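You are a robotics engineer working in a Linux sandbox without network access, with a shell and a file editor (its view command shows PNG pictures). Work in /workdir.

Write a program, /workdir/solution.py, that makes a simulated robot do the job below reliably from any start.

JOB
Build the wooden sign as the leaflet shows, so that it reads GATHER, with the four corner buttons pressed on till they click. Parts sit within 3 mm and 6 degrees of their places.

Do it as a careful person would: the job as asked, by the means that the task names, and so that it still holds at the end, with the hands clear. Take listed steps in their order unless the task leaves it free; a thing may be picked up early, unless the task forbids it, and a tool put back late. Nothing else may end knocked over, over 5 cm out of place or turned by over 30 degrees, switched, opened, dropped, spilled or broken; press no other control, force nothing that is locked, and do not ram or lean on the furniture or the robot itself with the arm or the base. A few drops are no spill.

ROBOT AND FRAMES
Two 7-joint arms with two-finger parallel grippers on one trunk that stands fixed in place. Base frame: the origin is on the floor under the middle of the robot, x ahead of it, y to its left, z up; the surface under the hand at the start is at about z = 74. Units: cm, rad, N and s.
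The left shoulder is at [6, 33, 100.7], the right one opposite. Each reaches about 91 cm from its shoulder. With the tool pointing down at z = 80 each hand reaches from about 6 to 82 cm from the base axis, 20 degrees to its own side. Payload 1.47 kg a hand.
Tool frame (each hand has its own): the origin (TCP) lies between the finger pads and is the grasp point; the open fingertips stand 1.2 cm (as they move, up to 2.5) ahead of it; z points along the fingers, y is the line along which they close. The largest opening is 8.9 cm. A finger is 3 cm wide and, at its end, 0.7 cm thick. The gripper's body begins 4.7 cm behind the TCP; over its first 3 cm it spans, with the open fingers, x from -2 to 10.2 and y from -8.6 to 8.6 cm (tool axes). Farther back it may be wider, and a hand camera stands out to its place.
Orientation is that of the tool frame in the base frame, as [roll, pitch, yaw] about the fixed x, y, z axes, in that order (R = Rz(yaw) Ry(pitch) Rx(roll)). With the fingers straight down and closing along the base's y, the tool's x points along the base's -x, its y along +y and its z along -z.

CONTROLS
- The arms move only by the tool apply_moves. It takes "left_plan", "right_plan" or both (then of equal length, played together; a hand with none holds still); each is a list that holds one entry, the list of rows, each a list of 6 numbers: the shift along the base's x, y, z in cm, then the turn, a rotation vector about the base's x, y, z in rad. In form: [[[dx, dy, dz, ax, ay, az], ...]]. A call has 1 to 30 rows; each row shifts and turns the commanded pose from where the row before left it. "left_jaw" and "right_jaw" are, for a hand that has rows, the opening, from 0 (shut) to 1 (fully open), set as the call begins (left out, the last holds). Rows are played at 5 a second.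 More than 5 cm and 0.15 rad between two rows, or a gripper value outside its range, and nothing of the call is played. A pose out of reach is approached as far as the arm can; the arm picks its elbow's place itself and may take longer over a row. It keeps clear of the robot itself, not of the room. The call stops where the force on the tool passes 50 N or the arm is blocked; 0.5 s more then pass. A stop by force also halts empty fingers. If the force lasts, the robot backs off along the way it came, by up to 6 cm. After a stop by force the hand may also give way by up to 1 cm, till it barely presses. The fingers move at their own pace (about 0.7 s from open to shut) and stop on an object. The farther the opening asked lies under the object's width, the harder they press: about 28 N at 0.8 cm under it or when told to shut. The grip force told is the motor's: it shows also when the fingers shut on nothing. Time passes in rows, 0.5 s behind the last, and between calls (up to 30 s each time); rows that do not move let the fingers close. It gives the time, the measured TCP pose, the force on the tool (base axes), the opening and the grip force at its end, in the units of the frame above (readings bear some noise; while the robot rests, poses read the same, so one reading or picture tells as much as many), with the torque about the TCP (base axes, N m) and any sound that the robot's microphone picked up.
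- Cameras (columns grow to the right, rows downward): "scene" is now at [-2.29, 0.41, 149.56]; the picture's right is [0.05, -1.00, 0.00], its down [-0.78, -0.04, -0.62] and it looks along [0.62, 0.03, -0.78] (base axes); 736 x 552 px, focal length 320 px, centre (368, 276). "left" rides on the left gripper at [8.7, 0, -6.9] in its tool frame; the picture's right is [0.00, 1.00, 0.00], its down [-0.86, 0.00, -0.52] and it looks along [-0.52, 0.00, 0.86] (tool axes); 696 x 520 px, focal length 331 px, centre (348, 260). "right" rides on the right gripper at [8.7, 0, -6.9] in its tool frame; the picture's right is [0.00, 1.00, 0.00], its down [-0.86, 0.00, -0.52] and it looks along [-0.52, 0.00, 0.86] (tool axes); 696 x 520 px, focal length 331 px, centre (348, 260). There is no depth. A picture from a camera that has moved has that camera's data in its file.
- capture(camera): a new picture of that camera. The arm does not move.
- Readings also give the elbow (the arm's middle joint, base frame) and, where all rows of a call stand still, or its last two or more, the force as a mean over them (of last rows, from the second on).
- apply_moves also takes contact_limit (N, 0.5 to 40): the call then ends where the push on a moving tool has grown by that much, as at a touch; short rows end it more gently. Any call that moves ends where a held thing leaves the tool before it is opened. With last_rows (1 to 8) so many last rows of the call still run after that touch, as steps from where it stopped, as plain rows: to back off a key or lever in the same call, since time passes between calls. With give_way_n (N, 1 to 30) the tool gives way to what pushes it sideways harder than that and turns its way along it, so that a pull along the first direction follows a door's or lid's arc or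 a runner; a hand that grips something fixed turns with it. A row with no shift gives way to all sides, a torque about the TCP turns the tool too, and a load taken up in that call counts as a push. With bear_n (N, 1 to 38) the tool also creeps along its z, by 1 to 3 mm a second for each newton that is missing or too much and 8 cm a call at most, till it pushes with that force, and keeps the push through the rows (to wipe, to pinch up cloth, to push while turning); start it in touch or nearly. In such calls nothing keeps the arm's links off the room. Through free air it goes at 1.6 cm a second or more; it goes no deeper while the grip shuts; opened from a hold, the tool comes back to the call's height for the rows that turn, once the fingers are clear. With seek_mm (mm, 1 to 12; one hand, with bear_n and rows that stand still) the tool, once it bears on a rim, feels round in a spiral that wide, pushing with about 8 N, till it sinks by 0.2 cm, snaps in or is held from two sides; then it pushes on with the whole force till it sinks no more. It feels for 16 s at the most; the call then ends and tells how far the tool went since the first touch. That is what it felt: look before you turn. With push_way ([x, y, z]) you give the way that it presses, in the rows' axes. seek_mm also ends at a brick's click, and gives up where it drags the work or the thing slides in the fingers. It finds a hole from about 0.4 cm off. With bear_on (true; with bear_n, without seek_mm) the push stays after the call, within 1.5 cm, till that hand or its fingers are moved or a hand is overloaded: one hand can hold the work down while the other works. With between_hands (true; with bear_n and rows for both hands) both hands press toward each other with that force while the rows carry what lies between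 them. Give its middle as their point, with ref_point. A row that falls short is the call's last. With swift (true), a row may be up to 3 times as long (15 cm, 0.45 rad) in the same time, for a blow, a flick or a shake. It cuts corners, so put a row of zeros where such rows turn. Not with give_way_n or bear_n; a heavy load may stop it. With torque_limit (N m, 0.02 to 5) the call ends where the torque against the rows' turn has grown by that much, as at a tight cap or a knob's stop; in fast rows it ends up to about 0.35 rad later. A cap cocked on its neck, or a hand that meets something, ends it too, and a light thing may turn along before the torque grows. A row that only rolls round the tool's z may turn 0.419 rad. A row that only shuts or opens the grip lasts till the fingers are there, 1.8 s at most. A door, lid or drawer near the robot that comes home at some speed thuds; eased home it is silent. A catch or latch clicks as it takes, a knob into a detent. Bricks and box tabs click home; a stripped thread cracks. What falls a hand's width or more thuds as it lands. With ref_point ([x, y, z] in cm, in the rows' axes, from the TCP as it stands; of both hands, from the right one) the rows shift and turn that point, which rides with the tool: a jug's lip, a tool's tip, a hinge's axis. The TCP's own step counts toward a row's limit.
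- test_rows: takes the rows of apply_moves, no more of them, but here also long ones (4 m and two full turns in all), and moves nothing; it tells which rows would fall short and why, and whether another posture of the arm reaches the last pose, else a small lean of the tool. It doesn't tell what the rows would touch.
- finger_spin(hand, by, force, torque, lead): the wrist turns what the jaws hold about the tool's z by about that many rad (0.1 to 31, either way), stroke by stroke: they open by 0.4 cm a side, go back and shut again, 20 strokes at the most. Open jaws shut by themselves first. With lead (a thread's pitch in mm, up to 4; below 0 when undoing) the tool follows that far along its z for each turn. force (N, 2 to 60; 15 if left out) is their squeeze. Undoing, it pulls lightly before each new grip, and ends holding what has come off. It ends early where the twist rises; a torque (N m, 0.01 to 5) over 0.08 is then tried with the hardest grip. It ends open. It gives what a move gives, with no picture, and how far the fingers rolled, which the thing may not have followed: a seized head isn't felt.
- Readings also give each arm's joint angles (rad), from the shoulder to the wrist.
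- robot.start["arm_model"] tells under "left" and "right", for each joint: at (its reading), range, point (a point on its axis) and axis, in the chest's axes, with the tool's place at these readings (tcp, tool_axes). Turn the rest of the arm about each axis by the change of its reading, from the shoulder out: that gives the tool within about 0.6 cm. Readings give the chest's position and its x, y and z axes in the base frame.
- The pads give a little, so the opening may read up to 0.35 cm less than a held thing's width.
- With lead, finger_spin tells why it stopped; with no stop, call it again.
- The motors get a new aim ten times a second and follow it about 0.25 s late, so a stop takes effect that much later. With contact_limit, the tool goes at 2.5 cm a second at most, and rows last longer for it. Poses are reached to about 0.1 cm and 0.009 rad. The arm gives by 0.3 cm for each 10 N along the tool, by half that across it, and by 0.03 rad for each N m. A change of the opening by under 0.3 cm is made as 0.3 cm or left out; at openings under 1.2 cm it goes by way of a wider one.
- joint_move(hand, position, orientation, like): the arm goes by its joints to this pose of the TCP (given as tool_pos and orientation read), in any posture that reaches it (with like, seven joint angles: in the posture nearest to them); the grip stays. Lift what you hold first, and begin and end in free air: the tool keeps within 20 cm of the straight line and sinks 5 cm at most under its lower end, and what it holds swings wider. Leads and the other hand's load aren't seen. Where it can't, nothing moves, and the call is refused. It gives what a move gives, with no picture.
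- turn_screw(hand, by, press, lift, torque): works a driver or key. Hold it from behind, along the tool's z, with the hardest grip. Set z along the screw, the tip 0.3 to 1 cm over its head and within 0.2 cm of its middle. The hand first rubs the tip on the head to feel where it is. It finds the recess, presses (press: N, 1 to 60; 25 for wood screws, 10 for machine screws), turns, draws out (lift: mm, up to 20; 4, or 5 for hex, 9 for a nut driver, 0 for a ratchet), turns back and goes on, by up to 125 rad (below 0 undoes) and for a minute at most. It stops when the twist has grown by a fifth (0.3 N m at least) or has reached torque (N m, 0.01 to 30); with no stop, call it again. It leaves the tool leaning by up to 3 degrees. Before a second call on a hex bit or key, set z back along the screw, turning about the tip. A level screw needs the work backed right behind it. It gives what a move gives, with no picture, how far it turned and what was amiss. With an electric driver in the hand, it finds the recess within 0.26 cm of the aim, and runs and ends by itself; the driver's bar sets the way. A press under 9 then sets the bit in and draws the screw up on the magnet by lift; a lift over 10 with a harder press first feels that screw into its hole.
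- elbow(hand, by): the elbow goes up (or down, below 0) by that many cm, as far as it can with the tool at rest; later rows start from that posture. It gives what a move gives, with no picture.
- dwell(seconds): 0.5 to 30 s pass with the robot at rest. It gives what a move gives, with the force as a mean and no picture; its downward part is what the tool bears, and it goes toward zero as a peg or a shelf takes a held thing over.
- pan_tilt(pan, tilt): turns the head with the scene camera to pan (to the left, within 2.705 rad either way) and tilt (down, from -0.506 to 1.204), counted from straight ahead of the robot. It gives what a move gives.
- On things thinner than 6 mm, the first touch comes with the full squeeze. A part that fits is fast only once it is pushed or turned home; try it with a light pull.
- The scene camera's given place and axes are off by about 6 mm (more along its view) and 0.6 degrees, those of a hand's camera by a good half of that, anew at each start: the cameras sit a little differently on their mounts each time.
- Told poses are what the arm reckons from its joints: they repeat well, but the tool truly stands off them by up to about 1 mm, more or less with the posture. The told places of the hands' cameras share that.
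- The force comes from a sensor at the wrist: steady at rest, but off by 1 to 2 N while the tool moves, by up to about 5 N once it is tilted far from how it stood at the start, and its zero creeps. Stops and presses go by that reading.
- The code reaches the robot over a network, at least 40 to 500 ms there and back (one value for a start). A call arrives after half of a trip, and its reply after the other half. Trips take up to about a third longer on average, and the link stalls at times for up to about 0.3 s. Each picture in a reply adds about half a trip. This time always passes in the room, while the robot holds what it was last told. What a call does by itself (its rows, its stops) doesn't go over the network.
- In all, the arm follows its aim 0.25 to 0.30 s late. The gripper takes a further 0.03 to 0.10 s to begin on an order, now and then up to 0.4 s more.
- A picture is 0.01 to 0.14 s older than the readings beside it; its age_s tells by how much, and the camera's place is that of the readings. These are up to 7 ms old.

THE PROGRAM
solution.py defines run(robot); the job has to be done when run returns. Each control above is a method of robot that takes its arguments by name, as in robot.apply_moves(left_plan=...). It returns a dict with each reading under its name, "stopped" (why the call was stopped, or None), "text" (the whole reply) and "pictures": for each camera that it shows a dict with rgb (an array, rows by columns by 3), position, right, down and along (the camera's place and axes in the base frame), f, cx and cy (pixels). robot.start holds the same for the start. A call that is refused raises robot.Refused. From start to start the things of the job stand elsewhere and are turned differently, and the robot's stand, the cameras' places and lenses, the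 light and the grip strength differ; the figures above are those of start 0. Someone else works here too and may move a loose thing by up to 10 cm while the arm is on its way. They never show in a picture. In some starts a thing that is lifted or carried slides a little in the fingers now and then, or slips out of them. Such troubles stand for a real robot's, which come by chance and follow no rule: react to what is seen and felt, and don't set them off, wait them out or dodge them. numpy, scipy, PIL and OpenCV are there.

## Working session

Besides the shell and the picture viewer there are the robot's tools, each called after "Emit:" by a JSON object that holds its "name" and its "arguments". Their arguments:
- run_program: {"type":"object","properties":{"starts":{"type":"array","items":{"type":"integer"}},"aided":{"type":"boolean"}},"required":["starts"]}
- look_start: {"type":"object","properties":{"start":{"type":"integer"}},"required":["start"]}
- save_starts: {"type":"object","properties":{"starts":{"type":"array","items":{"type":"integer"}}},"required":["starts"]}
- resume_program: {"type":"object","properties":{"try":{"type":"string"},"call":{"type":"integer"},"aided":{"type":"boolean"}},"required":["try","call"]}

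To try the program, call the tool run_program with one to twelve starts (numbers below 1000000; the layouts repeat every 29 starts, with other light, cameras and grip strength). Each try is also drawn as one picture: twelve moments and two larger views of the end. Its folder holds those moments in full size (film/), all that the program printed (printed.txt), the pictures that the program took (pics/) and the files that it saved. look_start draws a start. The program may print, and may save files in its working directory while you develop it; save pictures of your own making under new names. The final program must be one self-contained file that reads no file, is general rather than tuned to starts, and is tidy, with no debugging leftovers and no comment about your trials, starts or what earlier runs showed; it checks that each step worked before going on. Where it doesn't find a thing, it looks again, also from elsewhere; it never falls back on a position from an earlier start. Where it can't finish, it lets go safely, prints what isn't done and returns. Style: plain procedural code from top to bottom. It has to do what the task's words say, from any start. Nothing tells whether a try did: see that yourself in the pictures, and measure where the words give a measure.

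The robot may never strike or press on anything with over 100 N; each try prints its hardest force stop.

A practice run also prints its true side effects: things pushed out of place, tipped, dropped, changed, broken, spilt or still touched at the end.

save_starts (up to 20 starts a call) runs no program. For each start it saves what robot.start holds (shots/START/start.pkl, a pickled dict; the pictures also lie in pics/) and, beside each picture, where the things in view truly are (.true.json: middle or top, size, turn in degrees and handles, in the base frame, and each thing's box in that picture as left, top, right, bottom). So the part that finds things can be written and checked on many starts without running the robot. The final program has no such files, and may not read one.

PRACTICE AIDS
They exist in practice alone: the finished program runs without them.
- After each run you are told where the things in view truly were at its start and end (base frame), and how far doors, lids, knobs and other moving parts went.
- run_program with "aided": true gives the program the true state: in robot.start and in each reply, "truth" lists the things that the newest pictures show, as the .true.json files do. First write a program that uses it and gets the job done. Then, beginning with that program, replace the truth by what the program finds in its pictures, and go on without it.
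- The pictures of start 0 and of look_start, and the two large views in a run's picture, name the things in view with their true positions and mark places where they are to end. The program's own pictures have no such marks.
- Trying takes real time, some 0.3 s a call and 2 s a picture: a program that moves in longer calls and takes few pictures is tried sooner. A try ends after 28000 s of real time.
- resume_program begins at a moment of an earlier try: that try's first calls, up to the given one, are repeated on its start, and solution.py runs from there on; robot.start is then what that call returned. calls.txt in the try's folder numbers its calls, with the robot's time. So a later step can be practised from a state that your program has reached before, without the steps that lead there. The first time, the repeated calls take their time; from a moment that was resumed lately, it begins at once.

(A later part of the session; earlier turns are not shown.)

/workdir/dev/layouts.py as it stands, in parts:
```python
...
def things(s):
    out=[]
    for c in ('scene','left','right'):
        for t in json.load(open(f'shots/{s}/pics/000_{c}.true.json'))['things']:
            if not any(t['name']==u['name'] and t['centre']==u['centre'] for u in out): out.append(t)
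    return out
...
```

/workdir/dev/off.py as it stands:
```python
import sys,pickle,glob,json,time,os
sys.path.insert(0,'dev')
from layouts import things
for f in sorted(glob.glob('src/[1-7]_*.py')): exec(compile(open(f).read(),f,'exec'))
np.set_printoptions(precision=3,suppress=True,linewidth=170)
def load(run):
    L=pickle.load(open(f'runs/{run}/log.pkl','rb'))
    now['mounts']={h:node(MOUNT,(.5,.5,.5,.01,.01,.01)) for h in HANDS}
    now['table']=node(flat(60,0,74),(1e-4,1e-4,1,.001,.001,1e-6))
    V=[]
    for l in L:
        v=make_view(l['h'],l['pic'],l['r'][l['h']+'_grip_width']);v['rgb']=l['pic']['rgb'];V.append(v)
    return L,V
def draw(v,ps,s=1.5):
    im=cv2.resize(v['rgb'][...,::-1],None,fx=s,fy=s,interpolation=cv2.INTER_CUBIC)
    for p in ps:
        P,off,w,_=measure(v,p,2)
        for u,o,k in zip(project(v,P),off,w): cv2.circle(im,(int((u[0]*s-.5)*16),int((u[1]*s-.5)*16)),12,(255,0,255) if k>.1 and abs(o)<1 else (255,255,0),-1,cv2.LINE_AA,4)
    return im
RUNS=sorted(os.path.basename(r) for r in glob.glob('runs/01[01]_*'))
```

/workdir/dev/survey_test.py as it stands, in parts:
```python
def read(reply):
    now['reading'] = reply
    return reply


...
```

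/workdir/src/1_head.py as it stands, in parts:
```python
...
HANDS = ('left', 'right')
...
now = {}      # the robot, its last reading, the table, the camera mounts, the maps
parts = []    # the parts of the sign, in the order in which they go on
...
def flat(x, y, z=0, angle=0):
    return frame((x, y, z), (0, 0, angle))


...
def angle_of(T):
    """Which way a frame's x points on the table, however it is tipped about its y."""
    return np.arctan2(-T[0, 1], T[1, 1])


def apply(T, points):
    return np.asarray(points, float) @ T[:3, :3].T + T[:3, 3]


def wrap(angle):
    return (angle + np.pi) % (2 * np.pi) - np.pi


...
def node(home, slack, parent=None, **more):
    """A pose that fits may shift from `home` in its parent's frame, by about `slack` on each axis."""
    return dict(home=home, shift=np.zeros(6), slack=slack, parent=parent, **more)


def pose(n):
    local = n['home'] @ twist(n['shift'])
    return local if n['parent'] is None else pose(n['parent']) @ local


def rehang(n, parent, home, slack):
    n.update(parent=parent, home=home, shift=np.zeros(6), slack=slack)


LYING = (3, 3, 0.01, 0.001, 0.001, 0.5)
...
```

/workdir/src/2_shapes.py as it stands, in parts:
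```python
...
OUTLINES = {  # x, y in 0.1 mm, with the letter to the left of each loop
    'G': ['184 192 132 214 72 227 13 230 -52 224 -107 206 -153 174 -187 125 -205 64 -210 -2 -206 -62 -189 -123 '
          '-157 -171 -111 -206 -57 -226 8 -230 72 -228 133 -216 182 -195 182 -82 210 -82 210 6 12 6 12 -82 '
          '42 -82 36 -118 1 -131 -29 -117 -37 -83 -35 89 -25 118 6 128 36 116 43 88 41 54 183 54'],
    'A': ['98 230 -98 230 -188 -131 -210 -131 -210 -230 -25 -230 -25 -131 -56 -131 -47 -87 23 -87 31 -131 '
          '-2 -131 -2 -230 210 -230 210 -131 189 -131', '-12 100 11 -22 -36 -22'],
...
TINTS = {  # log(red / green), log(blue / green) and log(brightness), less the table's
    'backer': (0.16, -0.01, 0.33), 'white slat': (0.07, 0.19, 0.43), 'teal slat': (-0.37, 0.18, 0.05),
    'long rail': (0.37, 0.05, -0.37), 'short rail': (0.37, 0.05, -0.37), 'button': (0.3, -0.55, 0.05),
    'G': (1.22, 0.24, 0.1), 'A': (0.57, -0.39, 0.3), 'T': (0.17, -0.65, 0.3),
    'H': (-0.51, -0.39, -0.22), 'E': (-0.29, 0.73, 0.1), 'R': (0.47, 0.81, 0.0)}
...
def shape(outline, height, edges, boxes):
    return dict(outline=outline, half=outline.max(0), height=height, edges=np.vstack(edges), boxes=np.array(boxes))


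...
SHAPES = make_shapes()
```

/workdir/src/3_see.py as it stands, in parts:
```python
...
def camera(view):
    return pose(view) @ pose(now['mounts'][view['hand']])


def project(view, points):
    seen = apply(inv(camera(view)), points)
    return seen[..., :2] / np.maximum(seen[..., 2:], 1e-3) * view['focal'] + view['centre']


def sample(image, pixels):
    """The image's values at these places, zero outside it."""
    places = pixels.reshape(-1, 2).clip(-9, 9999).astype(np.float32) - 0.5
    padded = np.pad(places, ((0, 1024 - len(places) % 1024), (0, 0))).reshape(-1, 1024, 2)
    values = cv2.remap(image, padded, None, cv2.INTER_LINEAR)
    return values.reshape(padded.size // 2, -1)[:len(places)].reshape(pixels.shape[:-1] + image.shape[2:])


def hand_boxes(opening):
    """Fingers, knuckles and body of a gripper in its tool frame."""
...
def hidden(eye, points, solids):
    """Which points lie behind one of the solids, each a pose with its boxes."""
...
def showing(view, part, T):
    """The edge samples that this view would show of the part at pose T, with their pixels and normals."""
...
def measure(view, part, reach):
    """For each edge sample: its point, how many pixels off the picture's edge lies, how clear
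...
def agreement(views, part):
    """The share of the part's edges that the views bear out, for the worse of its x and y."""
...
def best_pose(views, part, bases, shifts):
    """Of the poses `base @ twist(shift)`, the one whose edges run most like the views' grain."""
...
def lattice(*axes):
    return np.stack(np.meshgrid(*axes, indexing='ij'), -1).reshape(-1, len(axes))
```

View /workdir/dev/a.png

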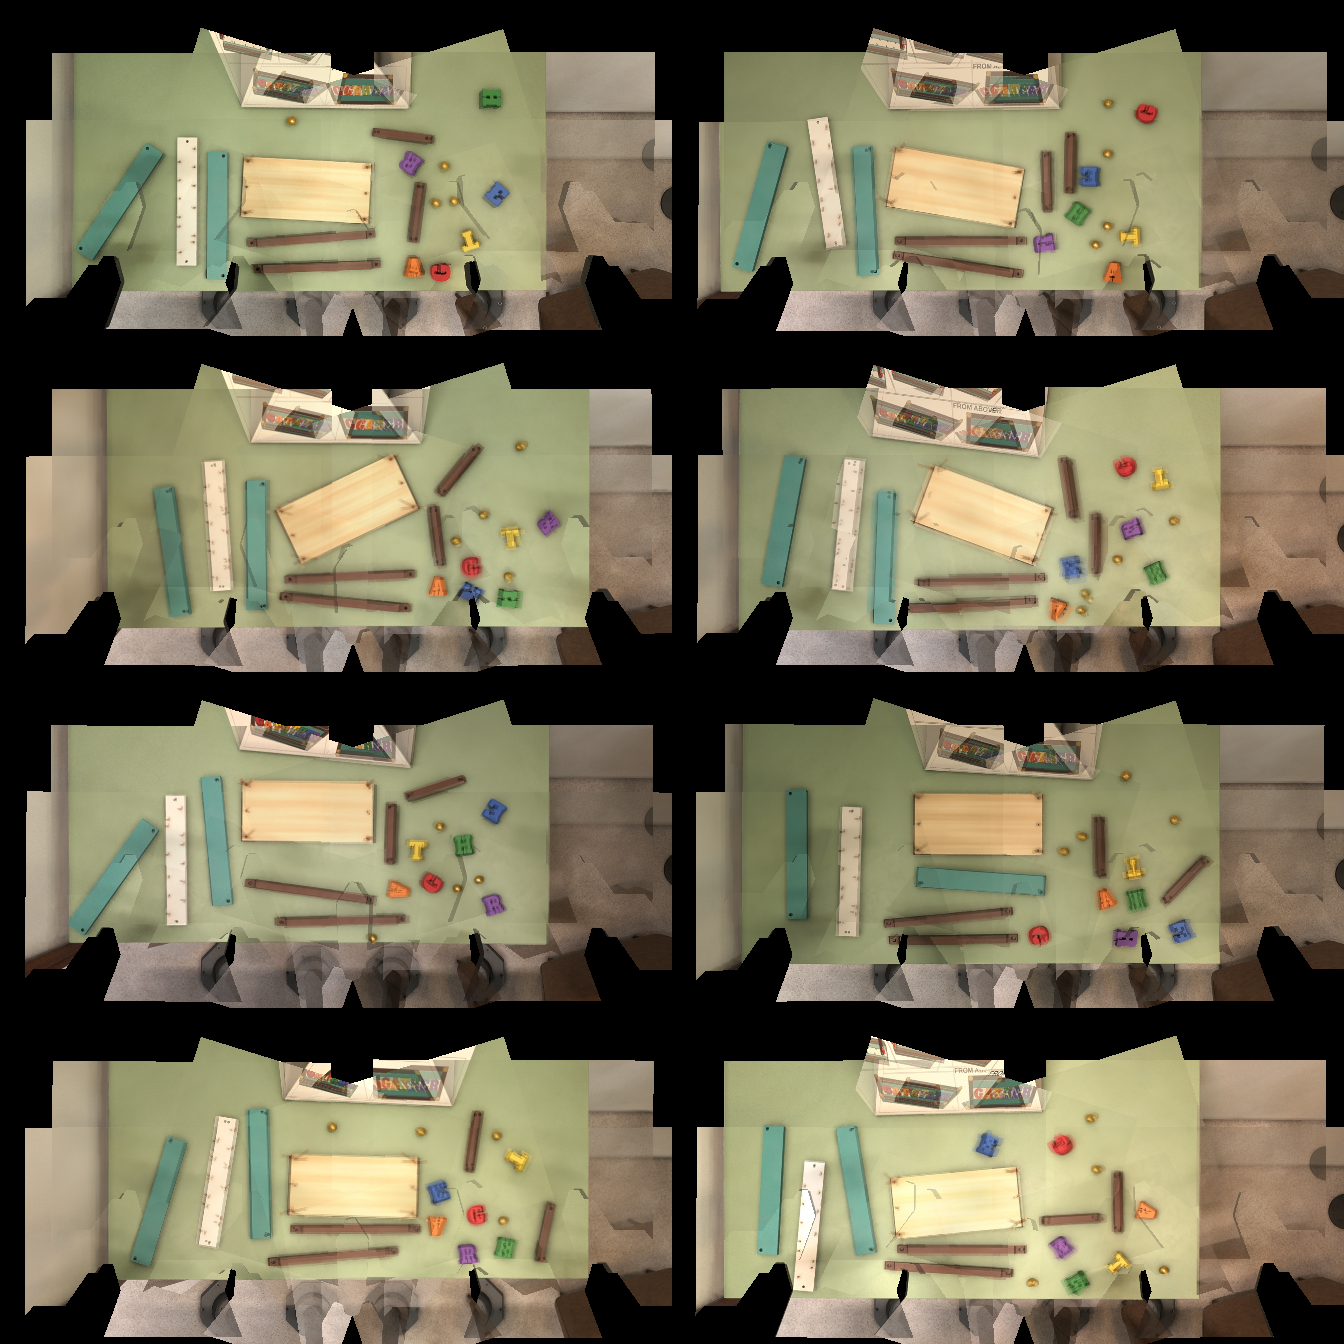

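```bash
cd /workdir; cat > src/4_find.py <<'E'
# ---------------------------------------------------------------- finding things on the table

CELL = 0.4
CORNER = np.array([24.0, -88.0])
CELLS = CORNER + CELL * lattice(np.arange(210), np.arange(440)).reshape(210, 440, 2)
TINT_WEIGHTS = np.array([1, 1, 0.35])


def on_table(x, y, angle=0):
    return pose(now['table']) @ flat(x, y, 0, angle)


def spot_of(T):
    """x, y and angle on the table."""
    local = inv(pose(now['table'])) @ T
    return np.array([local[0, 3], local[1, 3], angle_of(local)])


def lay(part, T):
    """Notes the part as lying flat on the table."""
    rehang(part, now['table'], flat(*spot_of(T)[:2], 0, spot_of(T)[2]), LYING)
    part['state'] = 'loose'


def from_above(view, height):
    """The view's tints over the table's cells at this height, and which cells it shows."""
    points = apply(pose(now['table']), np.dstack([CELLS, np.full(CELLS.shape[:2], height)]))
    pixels = project(view, points)
    shown = (abs(pixels - view['centre']) < view['centre'] - 3).all(2)
    gripper = hand_boxes(view['opening']) + np.array([[-0.35], [0.35]])
    shown[shown] = ~hidden(camera(view)[:3, 3], points[shown], [(pose(view), gripper)])
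    return sample(view['tint'], pixels), shown


def mosaic(views, height, likeness):
    """The mean over the views of `likeness` of each cell's tint."""
    total, count = np.zeros(CELLS.shape[:2], np.float32), 1e-3
    for view in views:
        tints, shown = from_above(view, height)
        total += shown * likeness((tints - now['table tint'][view['hand']]) * TINT_WEIGHTS)
        count = count + shown
    return (total / count).astype(np.float32)


def like_part(tints, kind):
    wanted = TINTS[kind] * TINT_WEIGHTS
    size = norm(tints, axis=2) + 1e-6
    apart = np.arccos(np.clip(tints @ wanted / size / norm(wanted), -1, 1))
    return np.exp(-(apart / 0.5) ** 2 - (np.log(size / norm(wanted)) / 0.8) ** 2)


def like_table(tints):
    return norm(tints * (1, 0.8, 0.25), axis=2) < 0.11


def paint(grid, outline, corner=CORNER):
    cv2.fillConvexPoly(grid, cv2.convexHull(np.int32((outline[:, 1::-1] - corner[::-1]) / CELL * 16)), 1, shift=4)


def footprint(kind, spot):
    outline = SHAPES[kind]['outline']
    return apply(flat(*spot[:2], 0, spot[2]), np.c_[outline, 0 * outline[:, 0]])[:, :2]


def distance_to(cells):
    return cv2.distanceTransform(np.uint8(cells == 0), cv2.DIST_L2, 5) * CELL


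def covered(but=()):
    """The cells under the parts that lie on the table."""
    grid = np.zeros(CELLS.shape[:2], np.uint8)
    for part in parts:
        if part['state'] == 'loose' and not any(part is other for other in but):
            paint(grid, footprint(part['kind'], spot_of(pose(part))))
    return grid


def map_table(views):
    """Learns the table's tint, its extent, and where on it something other than a part stands."""
    middle = (abs(CELLS - (65, 0)) < (20, 42)).all(2)
    now['table tint'] = {}
    for hand in HANDS:
        seen = [from_above(view, 0) for view in views if view['hand'] == hand]
        now['table tint'][hand] = np.median(np.vstack([tints[shown & middle] for tints, shown in seen]), 0)
    bare = cv2.morphologyEx(np.uint8(mosaic(views, 0, like_table) > 0.5), cv2.MORPH_OPEN, np.ones((3, 3)))
    _, labels, stats, _ = cv2.connectedComponentsWithStats(bare)
    bare = np.isin(labels, 1 + np.flatnonzero(stats[1:, cv2.CC_STAT_AREA] > 1000))
    now['top'] = np.zeros(bare.shape, np.uint8)
    paint(now['top'], CELLS[bare])
    now['bare'] = bare


def colour_matches(views, part):
    """Poses at which the colours fit the part, the best first."""
    kind = part['kind']
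    evidence = mosaic(views, SHAPES[kind]['height'] - 0.2, lambda tints: like_part(tints, kind))
    evidence *= (distance_to(covered([part])) > 0.5) & (distance_to(now['top']) < 2)
    radius = int(norm(SHAPES[kind]['half']) / CELL) + 5
    angles = np.arange(0, np.pi, 0.5 / norm(SHAPES[kind]['half']))
    scores = []
    for angle in angles:
        inside = np.zeros((2 * radius + 1, 2 * radius + 1), np.uint8)
        paint(inside, footprint(kind, (0, 0, angle)), np.full(2, -radius * CELL))
        around = abs(distance_to(inside) - 0.9) < 0.45
        scores.append(cv2.filter2D(evidence, -1, inside / inside.sum() - 0.8 * around / around.sum()))
    score, turn, matches = np.max(scores, 0), np.argmax(scores, 0), []
    while score.max() > 0.12 and len(matches) < 6:
        cell = np.unravel_index(score.argmax(), score.shape)
        matches.append(on_table(*CELLS[cell], angles[turn[cell]]))
        score[norm(CELLS - CELLS[cell], axis=2) < 1.8] = 0
    return matches


def nearest_views(views, part, count=3):
    """The views that show the part best."""
    def worth(view):
        return len(showing(view, part, pose(part))[0]) / norm(camera(view)[:3, 3] - pose(part)[:3, 3])
    return sorted(views, key=worth, reverse=True)[:count]


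def home_in(views, part, any_way_round):
    """Fits a part that lies within a centimetre of where it is noted; tells how well it agrees."""
    kind, T = part['kind'], pose(part)
    size, near = norm(SHAPES[kind]['half']), np.arange(-0.8, 0.81, 0.16)
    turns = np.arange(-3, 4) * 0.17 / size if kind != 'button' else [0]
    ways = [0]
    if any_way_round and kind in OUTLINES:
        ways = np.linspace(0, 2 * np.pi, 16, endpoint=False)
    elif any_way_round and kind in ('white slat', 'teal slat'):
        ways = [0, np.pi]
    lay(part, best_pose(views, part, [T @ flat(0, 0, 0, way) for way in ways], lattice(near, near, [0], [0], [0], turns)))
    fit(views, [part], [part], (3, 2, 1.5))
    if len(ways) > 1:
        tried = []
        for T in (pose(part), pose(part) @ flat(0, 0, 0, np.pi)):
            lay(part, T)
            fit(views, [part], [part], (2, 1.5))
            tried.append((closeness(views, part), pose(part)))
        lay(part, max(tried, key=lambda entry: entry[0])[1])
    lay(part, pose(part))
    return agreement(views, part)


def closeness(views, part):
    """How snugly the edges lie on the views' edges, to tell one way round from the other."""
    measured = [measure(view, part, 2) for view in views]
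    return np.concatenate([[0]] + [weight * np.exp(-(off / 0.6) ** 2) for _, off, weight, _ in measured]).mean()


def search(views, part):
    """Looks for the part anywhere on the table in these views."""
    for T in colour_matches(views, part):
        lay(part, T)
        if home_in(nearest_views(views, part), part, True) > 0.45:
            return True
    part['state'] = 'lost'
    return False


def by_size():
    return sorted(parts, key=lambda part: -SHAPES[part['kind']]['half'].prod())


def calibrate(views):
    """Finds how the cameras sit on the hands and how high the table is, from the large parts."""
    large = []
    for part in by_size():
        if SHAPES[part['kind']]['half'][0] > 7:
            for T in colour_matches(views, part)[:1]:
                lay(part, T)
                large.append(part)
    rig = [now['table'], *now['mounts'].values()]
    fit(views, large, large + rig, (12, 9, 6, 4))
    for part in large:
        home_in(nearest_views(views, part), part, True)
    fit(views, large, large + rig + views, (4, 3, 2, 1.5))
    for part in large:
        if agreement(nearest_views(views, part), part) < 0.45:
            part['state'] = 'lost'


E
cat >> dev/off.py <<'E'
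NAMES={'sign backer':'backer','white slat':'white slat','teal slat':'teal slat','long frame rail':'long rail','short frame rail':'short rail','gold corner button':'button','red letter':'G','orange letter':'A','yellow letter':'T','green letter':'H','blue letter':'E','purple letter':'R'}
def newparts():
    parts.clear()
    for k in ['backer','white slat']+['teal slat','long rail','short rail']*2+['button']*4+list('GATHER'): parts.append(node(np.eye(4),LYING,kind=k,state='lost'))
def check(s):
    out=[]
    T=things(s%29)
    for p in parts:
        if p['state']=='lost': out.append(p['kind']+' LOST');continue
        x=spot_of(pose(p));c=[t for t in T if NAMES[t['name']]==p['kind']]
        t=min(c,key=lambda t:norm(x[:2]-t['centre'][:2]));d=norm(x[:2]-t['centre'][:2])
        a=wrap(x[2]-np.radians(t['yaw'])-(np.pi/2 if p['kind']=='short rail' else 0))
        if p['kind'] in('backer','long rail','short rail'): a=wrap(2*a)/2
        if p['kind']=='button': a=0
        if d>.15 or abs(a)>.03: out.append(f"{p['kind']} {x[:2].round(1)} d{d:.2f} a{np.degrees(a):.0f}")
    return out
E
sed -i 's/node(flat(60,0,74)/node(flat(0,0,74)/' dev/off.py
cat > dev/t2.py <<'E'
exec(open('dev/off.py').read())
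for run in RUNS[int(sys.argv[1])::2]:
    t0=time.process_time();L,V=load(run);newparts()
    map_table(V);t1=time.process_time();calibrate(V);t2=time.process_time()
    for p in by_size():
        if p['state']=='lost': search(V,p)
    t3=time.process_time()
    print(run,'t %.0f %.0f %.0f'%(t1-t0,t2-t1,t3-t2),now['table']['shift'][2:5],[m['shift'] for m in now['mounts'].values()])
    print('   ',' '.join('%s %.2f'%(p['kind'][:2],agreement(nearest_views(V,p),p)) for p in parts if p['state']!='lost'))
    print('   ',check(int(run.split('start')[1])))
E
export OMP_NUM_THREADS=1 OPENBLAS_NUM_THREADS=1; (python dev/t2.py 0 > /tmp/a.txt 2>&1 & python dev/t2.py 1 > /tmp/b.txt 2>&1; wait); cat /tmp/a.txt /tmp/b.txt
```

```text
010_start22 t 2 9 7 [-0.013 -0.     0.001] [array([-0.184, -0.044, -0.415,  0.003,  0.002,  0.004]), array([ 0.072, -0.031, -0.688,  0.001,  0.006, -0.001])]
    ba 0.94 wh 0.98 te 0.98 lo 0.84 sh 0.91 te 0.91 lo 0.84 sh 0.96 bu 0.56 bu 0.70 bu 0.69 bu 0.60 G 0.94 A 0.94 T 0.87 H 0.79 E 0.90 R 0.95
    ['button [ 62.1 -25.7] d9.14 a0', 'button [ 61.5 -21.1] d9.62 a0']
011_start30 t 1 9 7 [-0.143  0.    -0.002] [array([ 0.293, -0.217,  0.242, -0.003,  0.004,  0.009]), array([ 0.048,  0.371,  0.422,  0.002, -0.01 , -0.   ])]
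    ba 0.91 wh 0.94 te 0.97 lo 0.73 sh 0.86 te 0.89 lo 0.84 sh 0.95 bu 0.78 bu 0.58 bu 0.75 bu 0.68 G 0.95 A 0.91 T 0.86 H 0.73 E 0.91 R 0.88
    ['button [ 67.  -32.5] d9.52 a0', 'button [ 51.7 -38.6] d15.67 a0']
011_start38 t 1 9 8 [-0.181  0.    -0.002] [array([ 0.089, -0.003,  0.087, -0.005,  0.003,  0.005]), array([-0.307, -0.107, -0.265,  0.003, -0.002, -0.005])]
    ba 0.95 wh 0.98 te 0.90 lo 0.83 sh 0.89 te 0.94 lo 0.82 sh 0.79 bu 0.71 bu 0.72 bu 0.68 bu 0.71 G 0.95 A 0.96 T 0.93 H 0.82 E 0.91 R 0.91
    ['button [ 73.5 -21.5] d16.05 a0', 'button [ 60.3 -31.2] d5.84 a0']
011_start44 t 1 10 8 [-0.007 -0.    -0.001] [array([ 0.02 , -0.132,  0.309, -0.004,  0.005, -0.002]), array([-0.148,  0.099,  0.189, -0.006, -0.002, -0.003])]
    ba 0.92 wh 0.87 te 0.99 lo 0.83 sh 0.88 te 0.96 lo 0.81 sh 0.86 bu 0.76 bu 0.72 bu 0.66 bu 0.77 G 0.89 A 0.84 T 0.88 H 0.75 E 0.90 R 0.92
    ['button [82.  5.] d22.02 a0', 'button [ 58.6 -37.4] d21.09 a0']
011_start47 t 1 9 7 [-0.014  0.    -0.   ] [array([ 0.248, -0.051,  0.103, -0.01 , -0.001, -0.001]), array([-0.442, -0.307, -0.073,  0.003,  0.004,  0.001])]
    ba 0.91 wh 0.93 te 0.98 lo 0.81 sh 0.90 te 0.92 lo 0.82 sh 0.89 bu 0.70 bu 0.76 bu 0.76 bu 0.61 G 0.93 A 0.81 T 0.97 H 0.84 E 0.85 R 0.90
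    ['button [ 73.4 -37.7] d17.15 a0', 'button [ 44.2 -36.1] d21.53 a0']
010_start4 t 2 9 8 [-0.109 -0.    -0.001] [array([ 0.03 ,  0.055,  0.481, -0.005,  0.006,  0.005]), array([-0.171,  0.201, -0.186,  0.002, -0.005, -0.   ])]
    ba 0.88 wh 0.92 te 0.85 lo 0.82 sh 0.90 te 0.88 lo 0.85 sh 0.89 bu 0.72 bu 0.70 bu 0.77 bu 0.70 G 0.90 A 0.88 T 0.91 H 0.90 E 0.96 R 0.91
    ['button [ 50.7 -17.5] d22.98 a0', 'button [ 55.4 -20.4] d18.12 a0']
011_start32 t 2 9 7 [-0.107  0.    -0.002] [array([-0.029, -0.09 ,  1.061,  0.008,  0.001, -0.002]), array([ 0.176,  0.225,  0.381, -0.001, -0.008, -0.003])]
    ba 0.94 wh 0.98 te 0.98 lo 0.83 sh 0.89 te 0.98 lo 0.83 sh 0.94 bu 0.72 bu 0.72 bu 0.75 bu 0.68 G 0.93 A 0.93 T 0.92 H 0.92 E 0.93 R 0.95
    ['button [ 43.4 -14.3] d4.29 a0', 'button [ 65.6 -37.1] d16.96 a0']
011_start43 t 1 9 8 [-0.146  0.    -0.001] [array([ 0.103, -0.014,  0.218,  0.007, -0.001,  0.004]), array([ 0.024,  0.207,  0.5  , -0.001, -0.002,  0.006])]
    ba 0.96 wh 0.96 te 0.97 lo 0.80 sh 0.92 te 0.94 lo 0.86 sh 0.93 bu 0.76 bu 0.67 bu 0.68 bu 0.60 G 0.95 A 0.96 T 0.94 H 0.92 E 0.90 R 0.92
    ['short rail [ 59.9 -39.9] d0.20 a-0', 'button [ 85.8 -25.5] d18.36 a0', 'button [ 74.7 -37.5] d23.25 a0', 'T [ 62.8 -27.3] d0.16 a-1', 'E [ 47.1 -38.8] d0.18 a0']
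011_start46 t 1 9 7 [-0.027  0.001 -0.001] [array([-0.167,  0.106,  0.163, -0.005, -0.004, -0.   ]), array([ 0.076, -0.043, -0.196,  0.001,  0.002, -0.006])]
    ba 0.90 wh 0.82 te 0.93 lo 0.82 sh 0.87 te 0.94 lo 0.73 sh 0.84 bu 0.72 bu 0.71 bu 0.65 bu 0.75 G 0.90 A 0.95 T 0.86 H 0.90 E 0.92 R 0.85
    ['button [ 71.7 -18. ] d30.26 a0', 'button [ 84.5 -16.4] d42.14 a0']
011_start55 t 1 9 7 [-0.107 -0.001 -0.001] [array([ 0.14 , -0.137, -0.106, -0.002,  0.004, -0.004]), array([-0.045,  0.227, -0.435,  0.006,  0.   , -0.004])]
    ba 0.92 wh 0.92 te 0.98 lo 0.87 sh 0.89 te 0.95 lo 0.85 sh 0.90 bu 0.62 bu 0.74 bu 0.76 bu 0.74 G 0.89 A 0.87 T 0.94 H 0.88 E 0.89 R 0.89
    ['button [58.3 -9.3] d23.60 a0', 'button [ 43.7 -34.9] d14.94 a0']
```

```bash
cd /workdir; cat > dev/t1.py <<'E'
exec(open('dev/off.py').read())
for run in RUNS[:2]:
    L,V=load(run)
    for l,v in zip(L,V):
        h=l['h'];r=l['r'];T=pose(v)
        e=Rotation.from_matrix(T[:3,:3]).as_euler('xyz')
        print(h,T[:3,3]-r[h+'_tool_pos'],np.array(r[h+'_tool_pos']),np.degrees(e),np.degrees(r[h+'_orientation']))
print(L[0]['r'].keys())
for s in range(29):
    print(s,[(NAMES[t['name']],t['centre'][:2],t['yaw'],round(min(norm(np.array(t['centre'][:2])-(6,y)) for y in(-33,33)))) for t in things(s) if min(norm(np.array(t['centre'][:2])-(6,y)) for y in(-33,33))>76 and 'backer' not in t['name']])
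E
python dev/t1.py | cut -c1-200
```

```text
left [-0.062  0.015 -0.144] [51.11 44.92 99.63] [179.767 -30.842   0.24 ] [179.622 -30.596   0.229]
left [-0.118 -0.045 -0.081] [69.18 40.05 97.51] [-179.706  -31.088   -0.135] [-179.68   -30.997   -0.115]
left [-0.019  0.007 -0.033] [66.13 13.21 97.61] [-179.866  -31.261  -17.22 ] [-179.794  -31.226  -17.074]
left [ 0.006  0.002 -0.071] [46.89 15.53 94.28] [179.791 -23.112 -17.207] [179.909 -23.319 -17.246]
left [-0.011 -0.013 -0.06 ] [52.72 11.64 91.15] [179.967   0.332  74.505] [-180.023    0.286   74.599]
left [-0.027 -0.044 -0.066] [57.89  9.52 85.37] [-179.946  -34.178   51.19 ] [-179.909  -34.206   51.222]
left [ 0.036  0.083 -0.049] [61.4  11.22 90.22] [-179.907   -5.836 -114.483] [-180.023   -5.787 -114.42 ]
left [ 0.027  0.074 -0.078] [56.52 24.18 85.19] [-179.814  -40.    -103.362] [-179.794  -39.992 -103.419]
right [-0.093 -0.083 -0.001] [ 51.12 -44.98  99.62] [179.879 -30.785  -0.161] [180.023 -30.481  -0.172]
right [-0.054 -0.025 -0.031] [ 68.93 -40.1   97.69] [179.698 -31.381  -0.027] [179.68  -31.398   0.   ]
right [-0.049 -0.048 -0.029] [ 66.38 -13.16  97.55] [179.966 -30.77   17.157] [-179.966  -30.768   17.074]
right [-0.021 -0.085 -0.027] [ 46.97 -15.42  94.26] [179.969 -23.279  17.478] [-179.966  -23.319   17.475]
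right [-0.01   0.018  0.049] [ 52.55 -11.67  91.03] [-179.996    0.059  -74.682] [179.909   0.057 -74.714]
right [-0.03  -0.077 -0.018] [58.08 -9.54 85.43] [179.959 -34.399 -51.179] [179.909 -34.377 -51.222]
right [ 0.032 -0.083 -0.051] [ 61.36 -11.23  90.38] [-179.781   -5.637  114.32 ] [-179.794   -5.615  114.305]
right [ 0.028 -0.041 -0.   ] [ 56.49 -24.14  85.04] [179.431 -40.067 103.334] [179.393 -40.107 103.19 ]
left [-0.042  0.031 -0.114] [51.05 44.96 99.67] [179.563 -30.4     0.373] [179.565 -30.424   0.344]
left [-0.046 -0.027 -0.056] [69.16 40.04 97.54] [-179.759  -31.152   -0.062] [-179.68   -31.169   -0.115]
left [-0.032  0.03  -0.068] [66.34 13.25 97.67] [-179.915  -30.889  -17.352] [-179.794  -30.882  -17.418]
left [-0.026 -0.009 -0.046] [46.87 15.41 94.3 ] [179.869 -23.271 -17.185] [179.909 -23.319 -17.189]
left [ 0.008 -0.017 -0.061] [52.75 11.67 91.09] [-179.938    0.059   74.721] [-179.966    0.115   74.714]
left [-0.011 -0.035 -0.039] [57.97  9.42 85.33] [179.973 -34.414  51.439] [-180.023  -34.492   51.394]
left [ 0.038  0.014 -0.036] [61.16 11.29 90.12] [-179.736   -5.603 -114.48 ] [-179.68    -5.5   -114.477]
left [ 0.055  0.006 -0.039] [56.54 24.12 85.17] [ 179.708  -40.29  -102.997] [ 179.68   -40.222 -103.018]
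right [-0.06  -0.038 -0.046] [ 51.09 -44.96  99.59] [-179.76   -30.579   -0.04 ] [-179.622  -30.481   -0.115]
right [-0.079 -0.063  0.016] [ 69.18 -40.03  97.55] [179.344 -31.133   0.213] [179.393 -31.112   0.229]
right [-0.115 -0.047  0.006] [ 66.14 -13.08  97.64] [-179.862  -31.134   16.977] [-179.68   -31.226   16.902]
right [-0.036 -0.028 -0.016] [ 46.81 -15.71  94.31] [179.67  -22.837  17.32 ] [179.68  -22.918  17.303]
right [-0.039  0.003  0.001] [ 52.75 -11.69  91.01] [179.978   0.008 -74.492] [179.966   0.115 -74.485]
right [-0.046  0.005  0.02 ] [57.97 -9.31 85.34] [-179.901  -34.419  -51.604] [-179.909  -34.435  -51.623]
right [-0.007  0.012  0.042] [ 61.29 -11.33  90.19] [-179.81    -5.617  114.762] [-179.794   -5.901  114.592]
right [-0.02  -0.044  0.002] [ 56.45 -24.19  85.19] [179.812 -40.011 103.174] [179.794 -40.107 103.19 ]
dict_keys(['stopped', 't', 'left_tool_pos', 'left_orientation', 'left_wrist_force', 'left_torque', 'left_grip_width', 'left_finger_force', 'left_joint angles', 'left_elbow', 'right_tool_pos', 'right_o
0 [('T', [88.4, -38.4], 109.0, 83), ('button', [84.3, -30.0], 43.0, 78)]
1 [('button', [83.9, -41.4], -115.0, 78)]
2 [('short rail', [83.6, -39.1], 64.0, 78)]
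3 []
4 [('G', [83.5, -30.0], -18.0, 78), ('button', [86.1, -20.6], -72.0, 81)]
5 [('R', [88.4, -31.3], -108.0, 82), ('button', [82.4, -31.4], 141.0, 76)]
6 [('short rail', [88.0, -26.0], 172.0, 82)]
7 []
8 [('T', [90.1, -30.5], -73.0, 84)]
9 [('short rail', [83.0, -20.3], -162.0, 78)]
10 []
11 []
12 [('short rail', [77.5, 0.5], -8.0, 79), ('E', [88.7, -19.6], -23.0, 84), ('button', [82.5, -28.4], 107.0, 77)]
13 [('short rail', [80.5, -16.0], 173.0, 76)]
14 []
15 [('button', [80.7, -17.0], 179.0, 76)]
16 [('G', [78.3, -7.9], 41.0, 77)]
17 []
18 []
19 [('short rail', [83.6, -14.8], 75.0, 80)]
20 [('short rail', [84.0, -22.9], -13.0, 79), ('T', [84.3, -35.5], 120.0, 78), ('button', [81.5, -7.3], 0.0, 80)]
21 []
22 [('H', [87.8, -35.0], 180.0, 82), ('button', [82.2, 15.1], -70.0, 78)]
23 [('H', [82.9, -35.9], 15.0, 77), ('button', [77.5, 2.4], 9.0, 78)]
24 [('short rail', [90.1, -21.0], -178.0, 85)]
25 [('short rail', [77.5, -1.8], -16.0, 78)]
26 []
27 [('short rail', [82.6, -2.5], 177.0, 82), ('short rail', [92.7, -32.1], -163.0, 87)]
28 [('T', [88.1, -32.2], -40.0, 82)]
```

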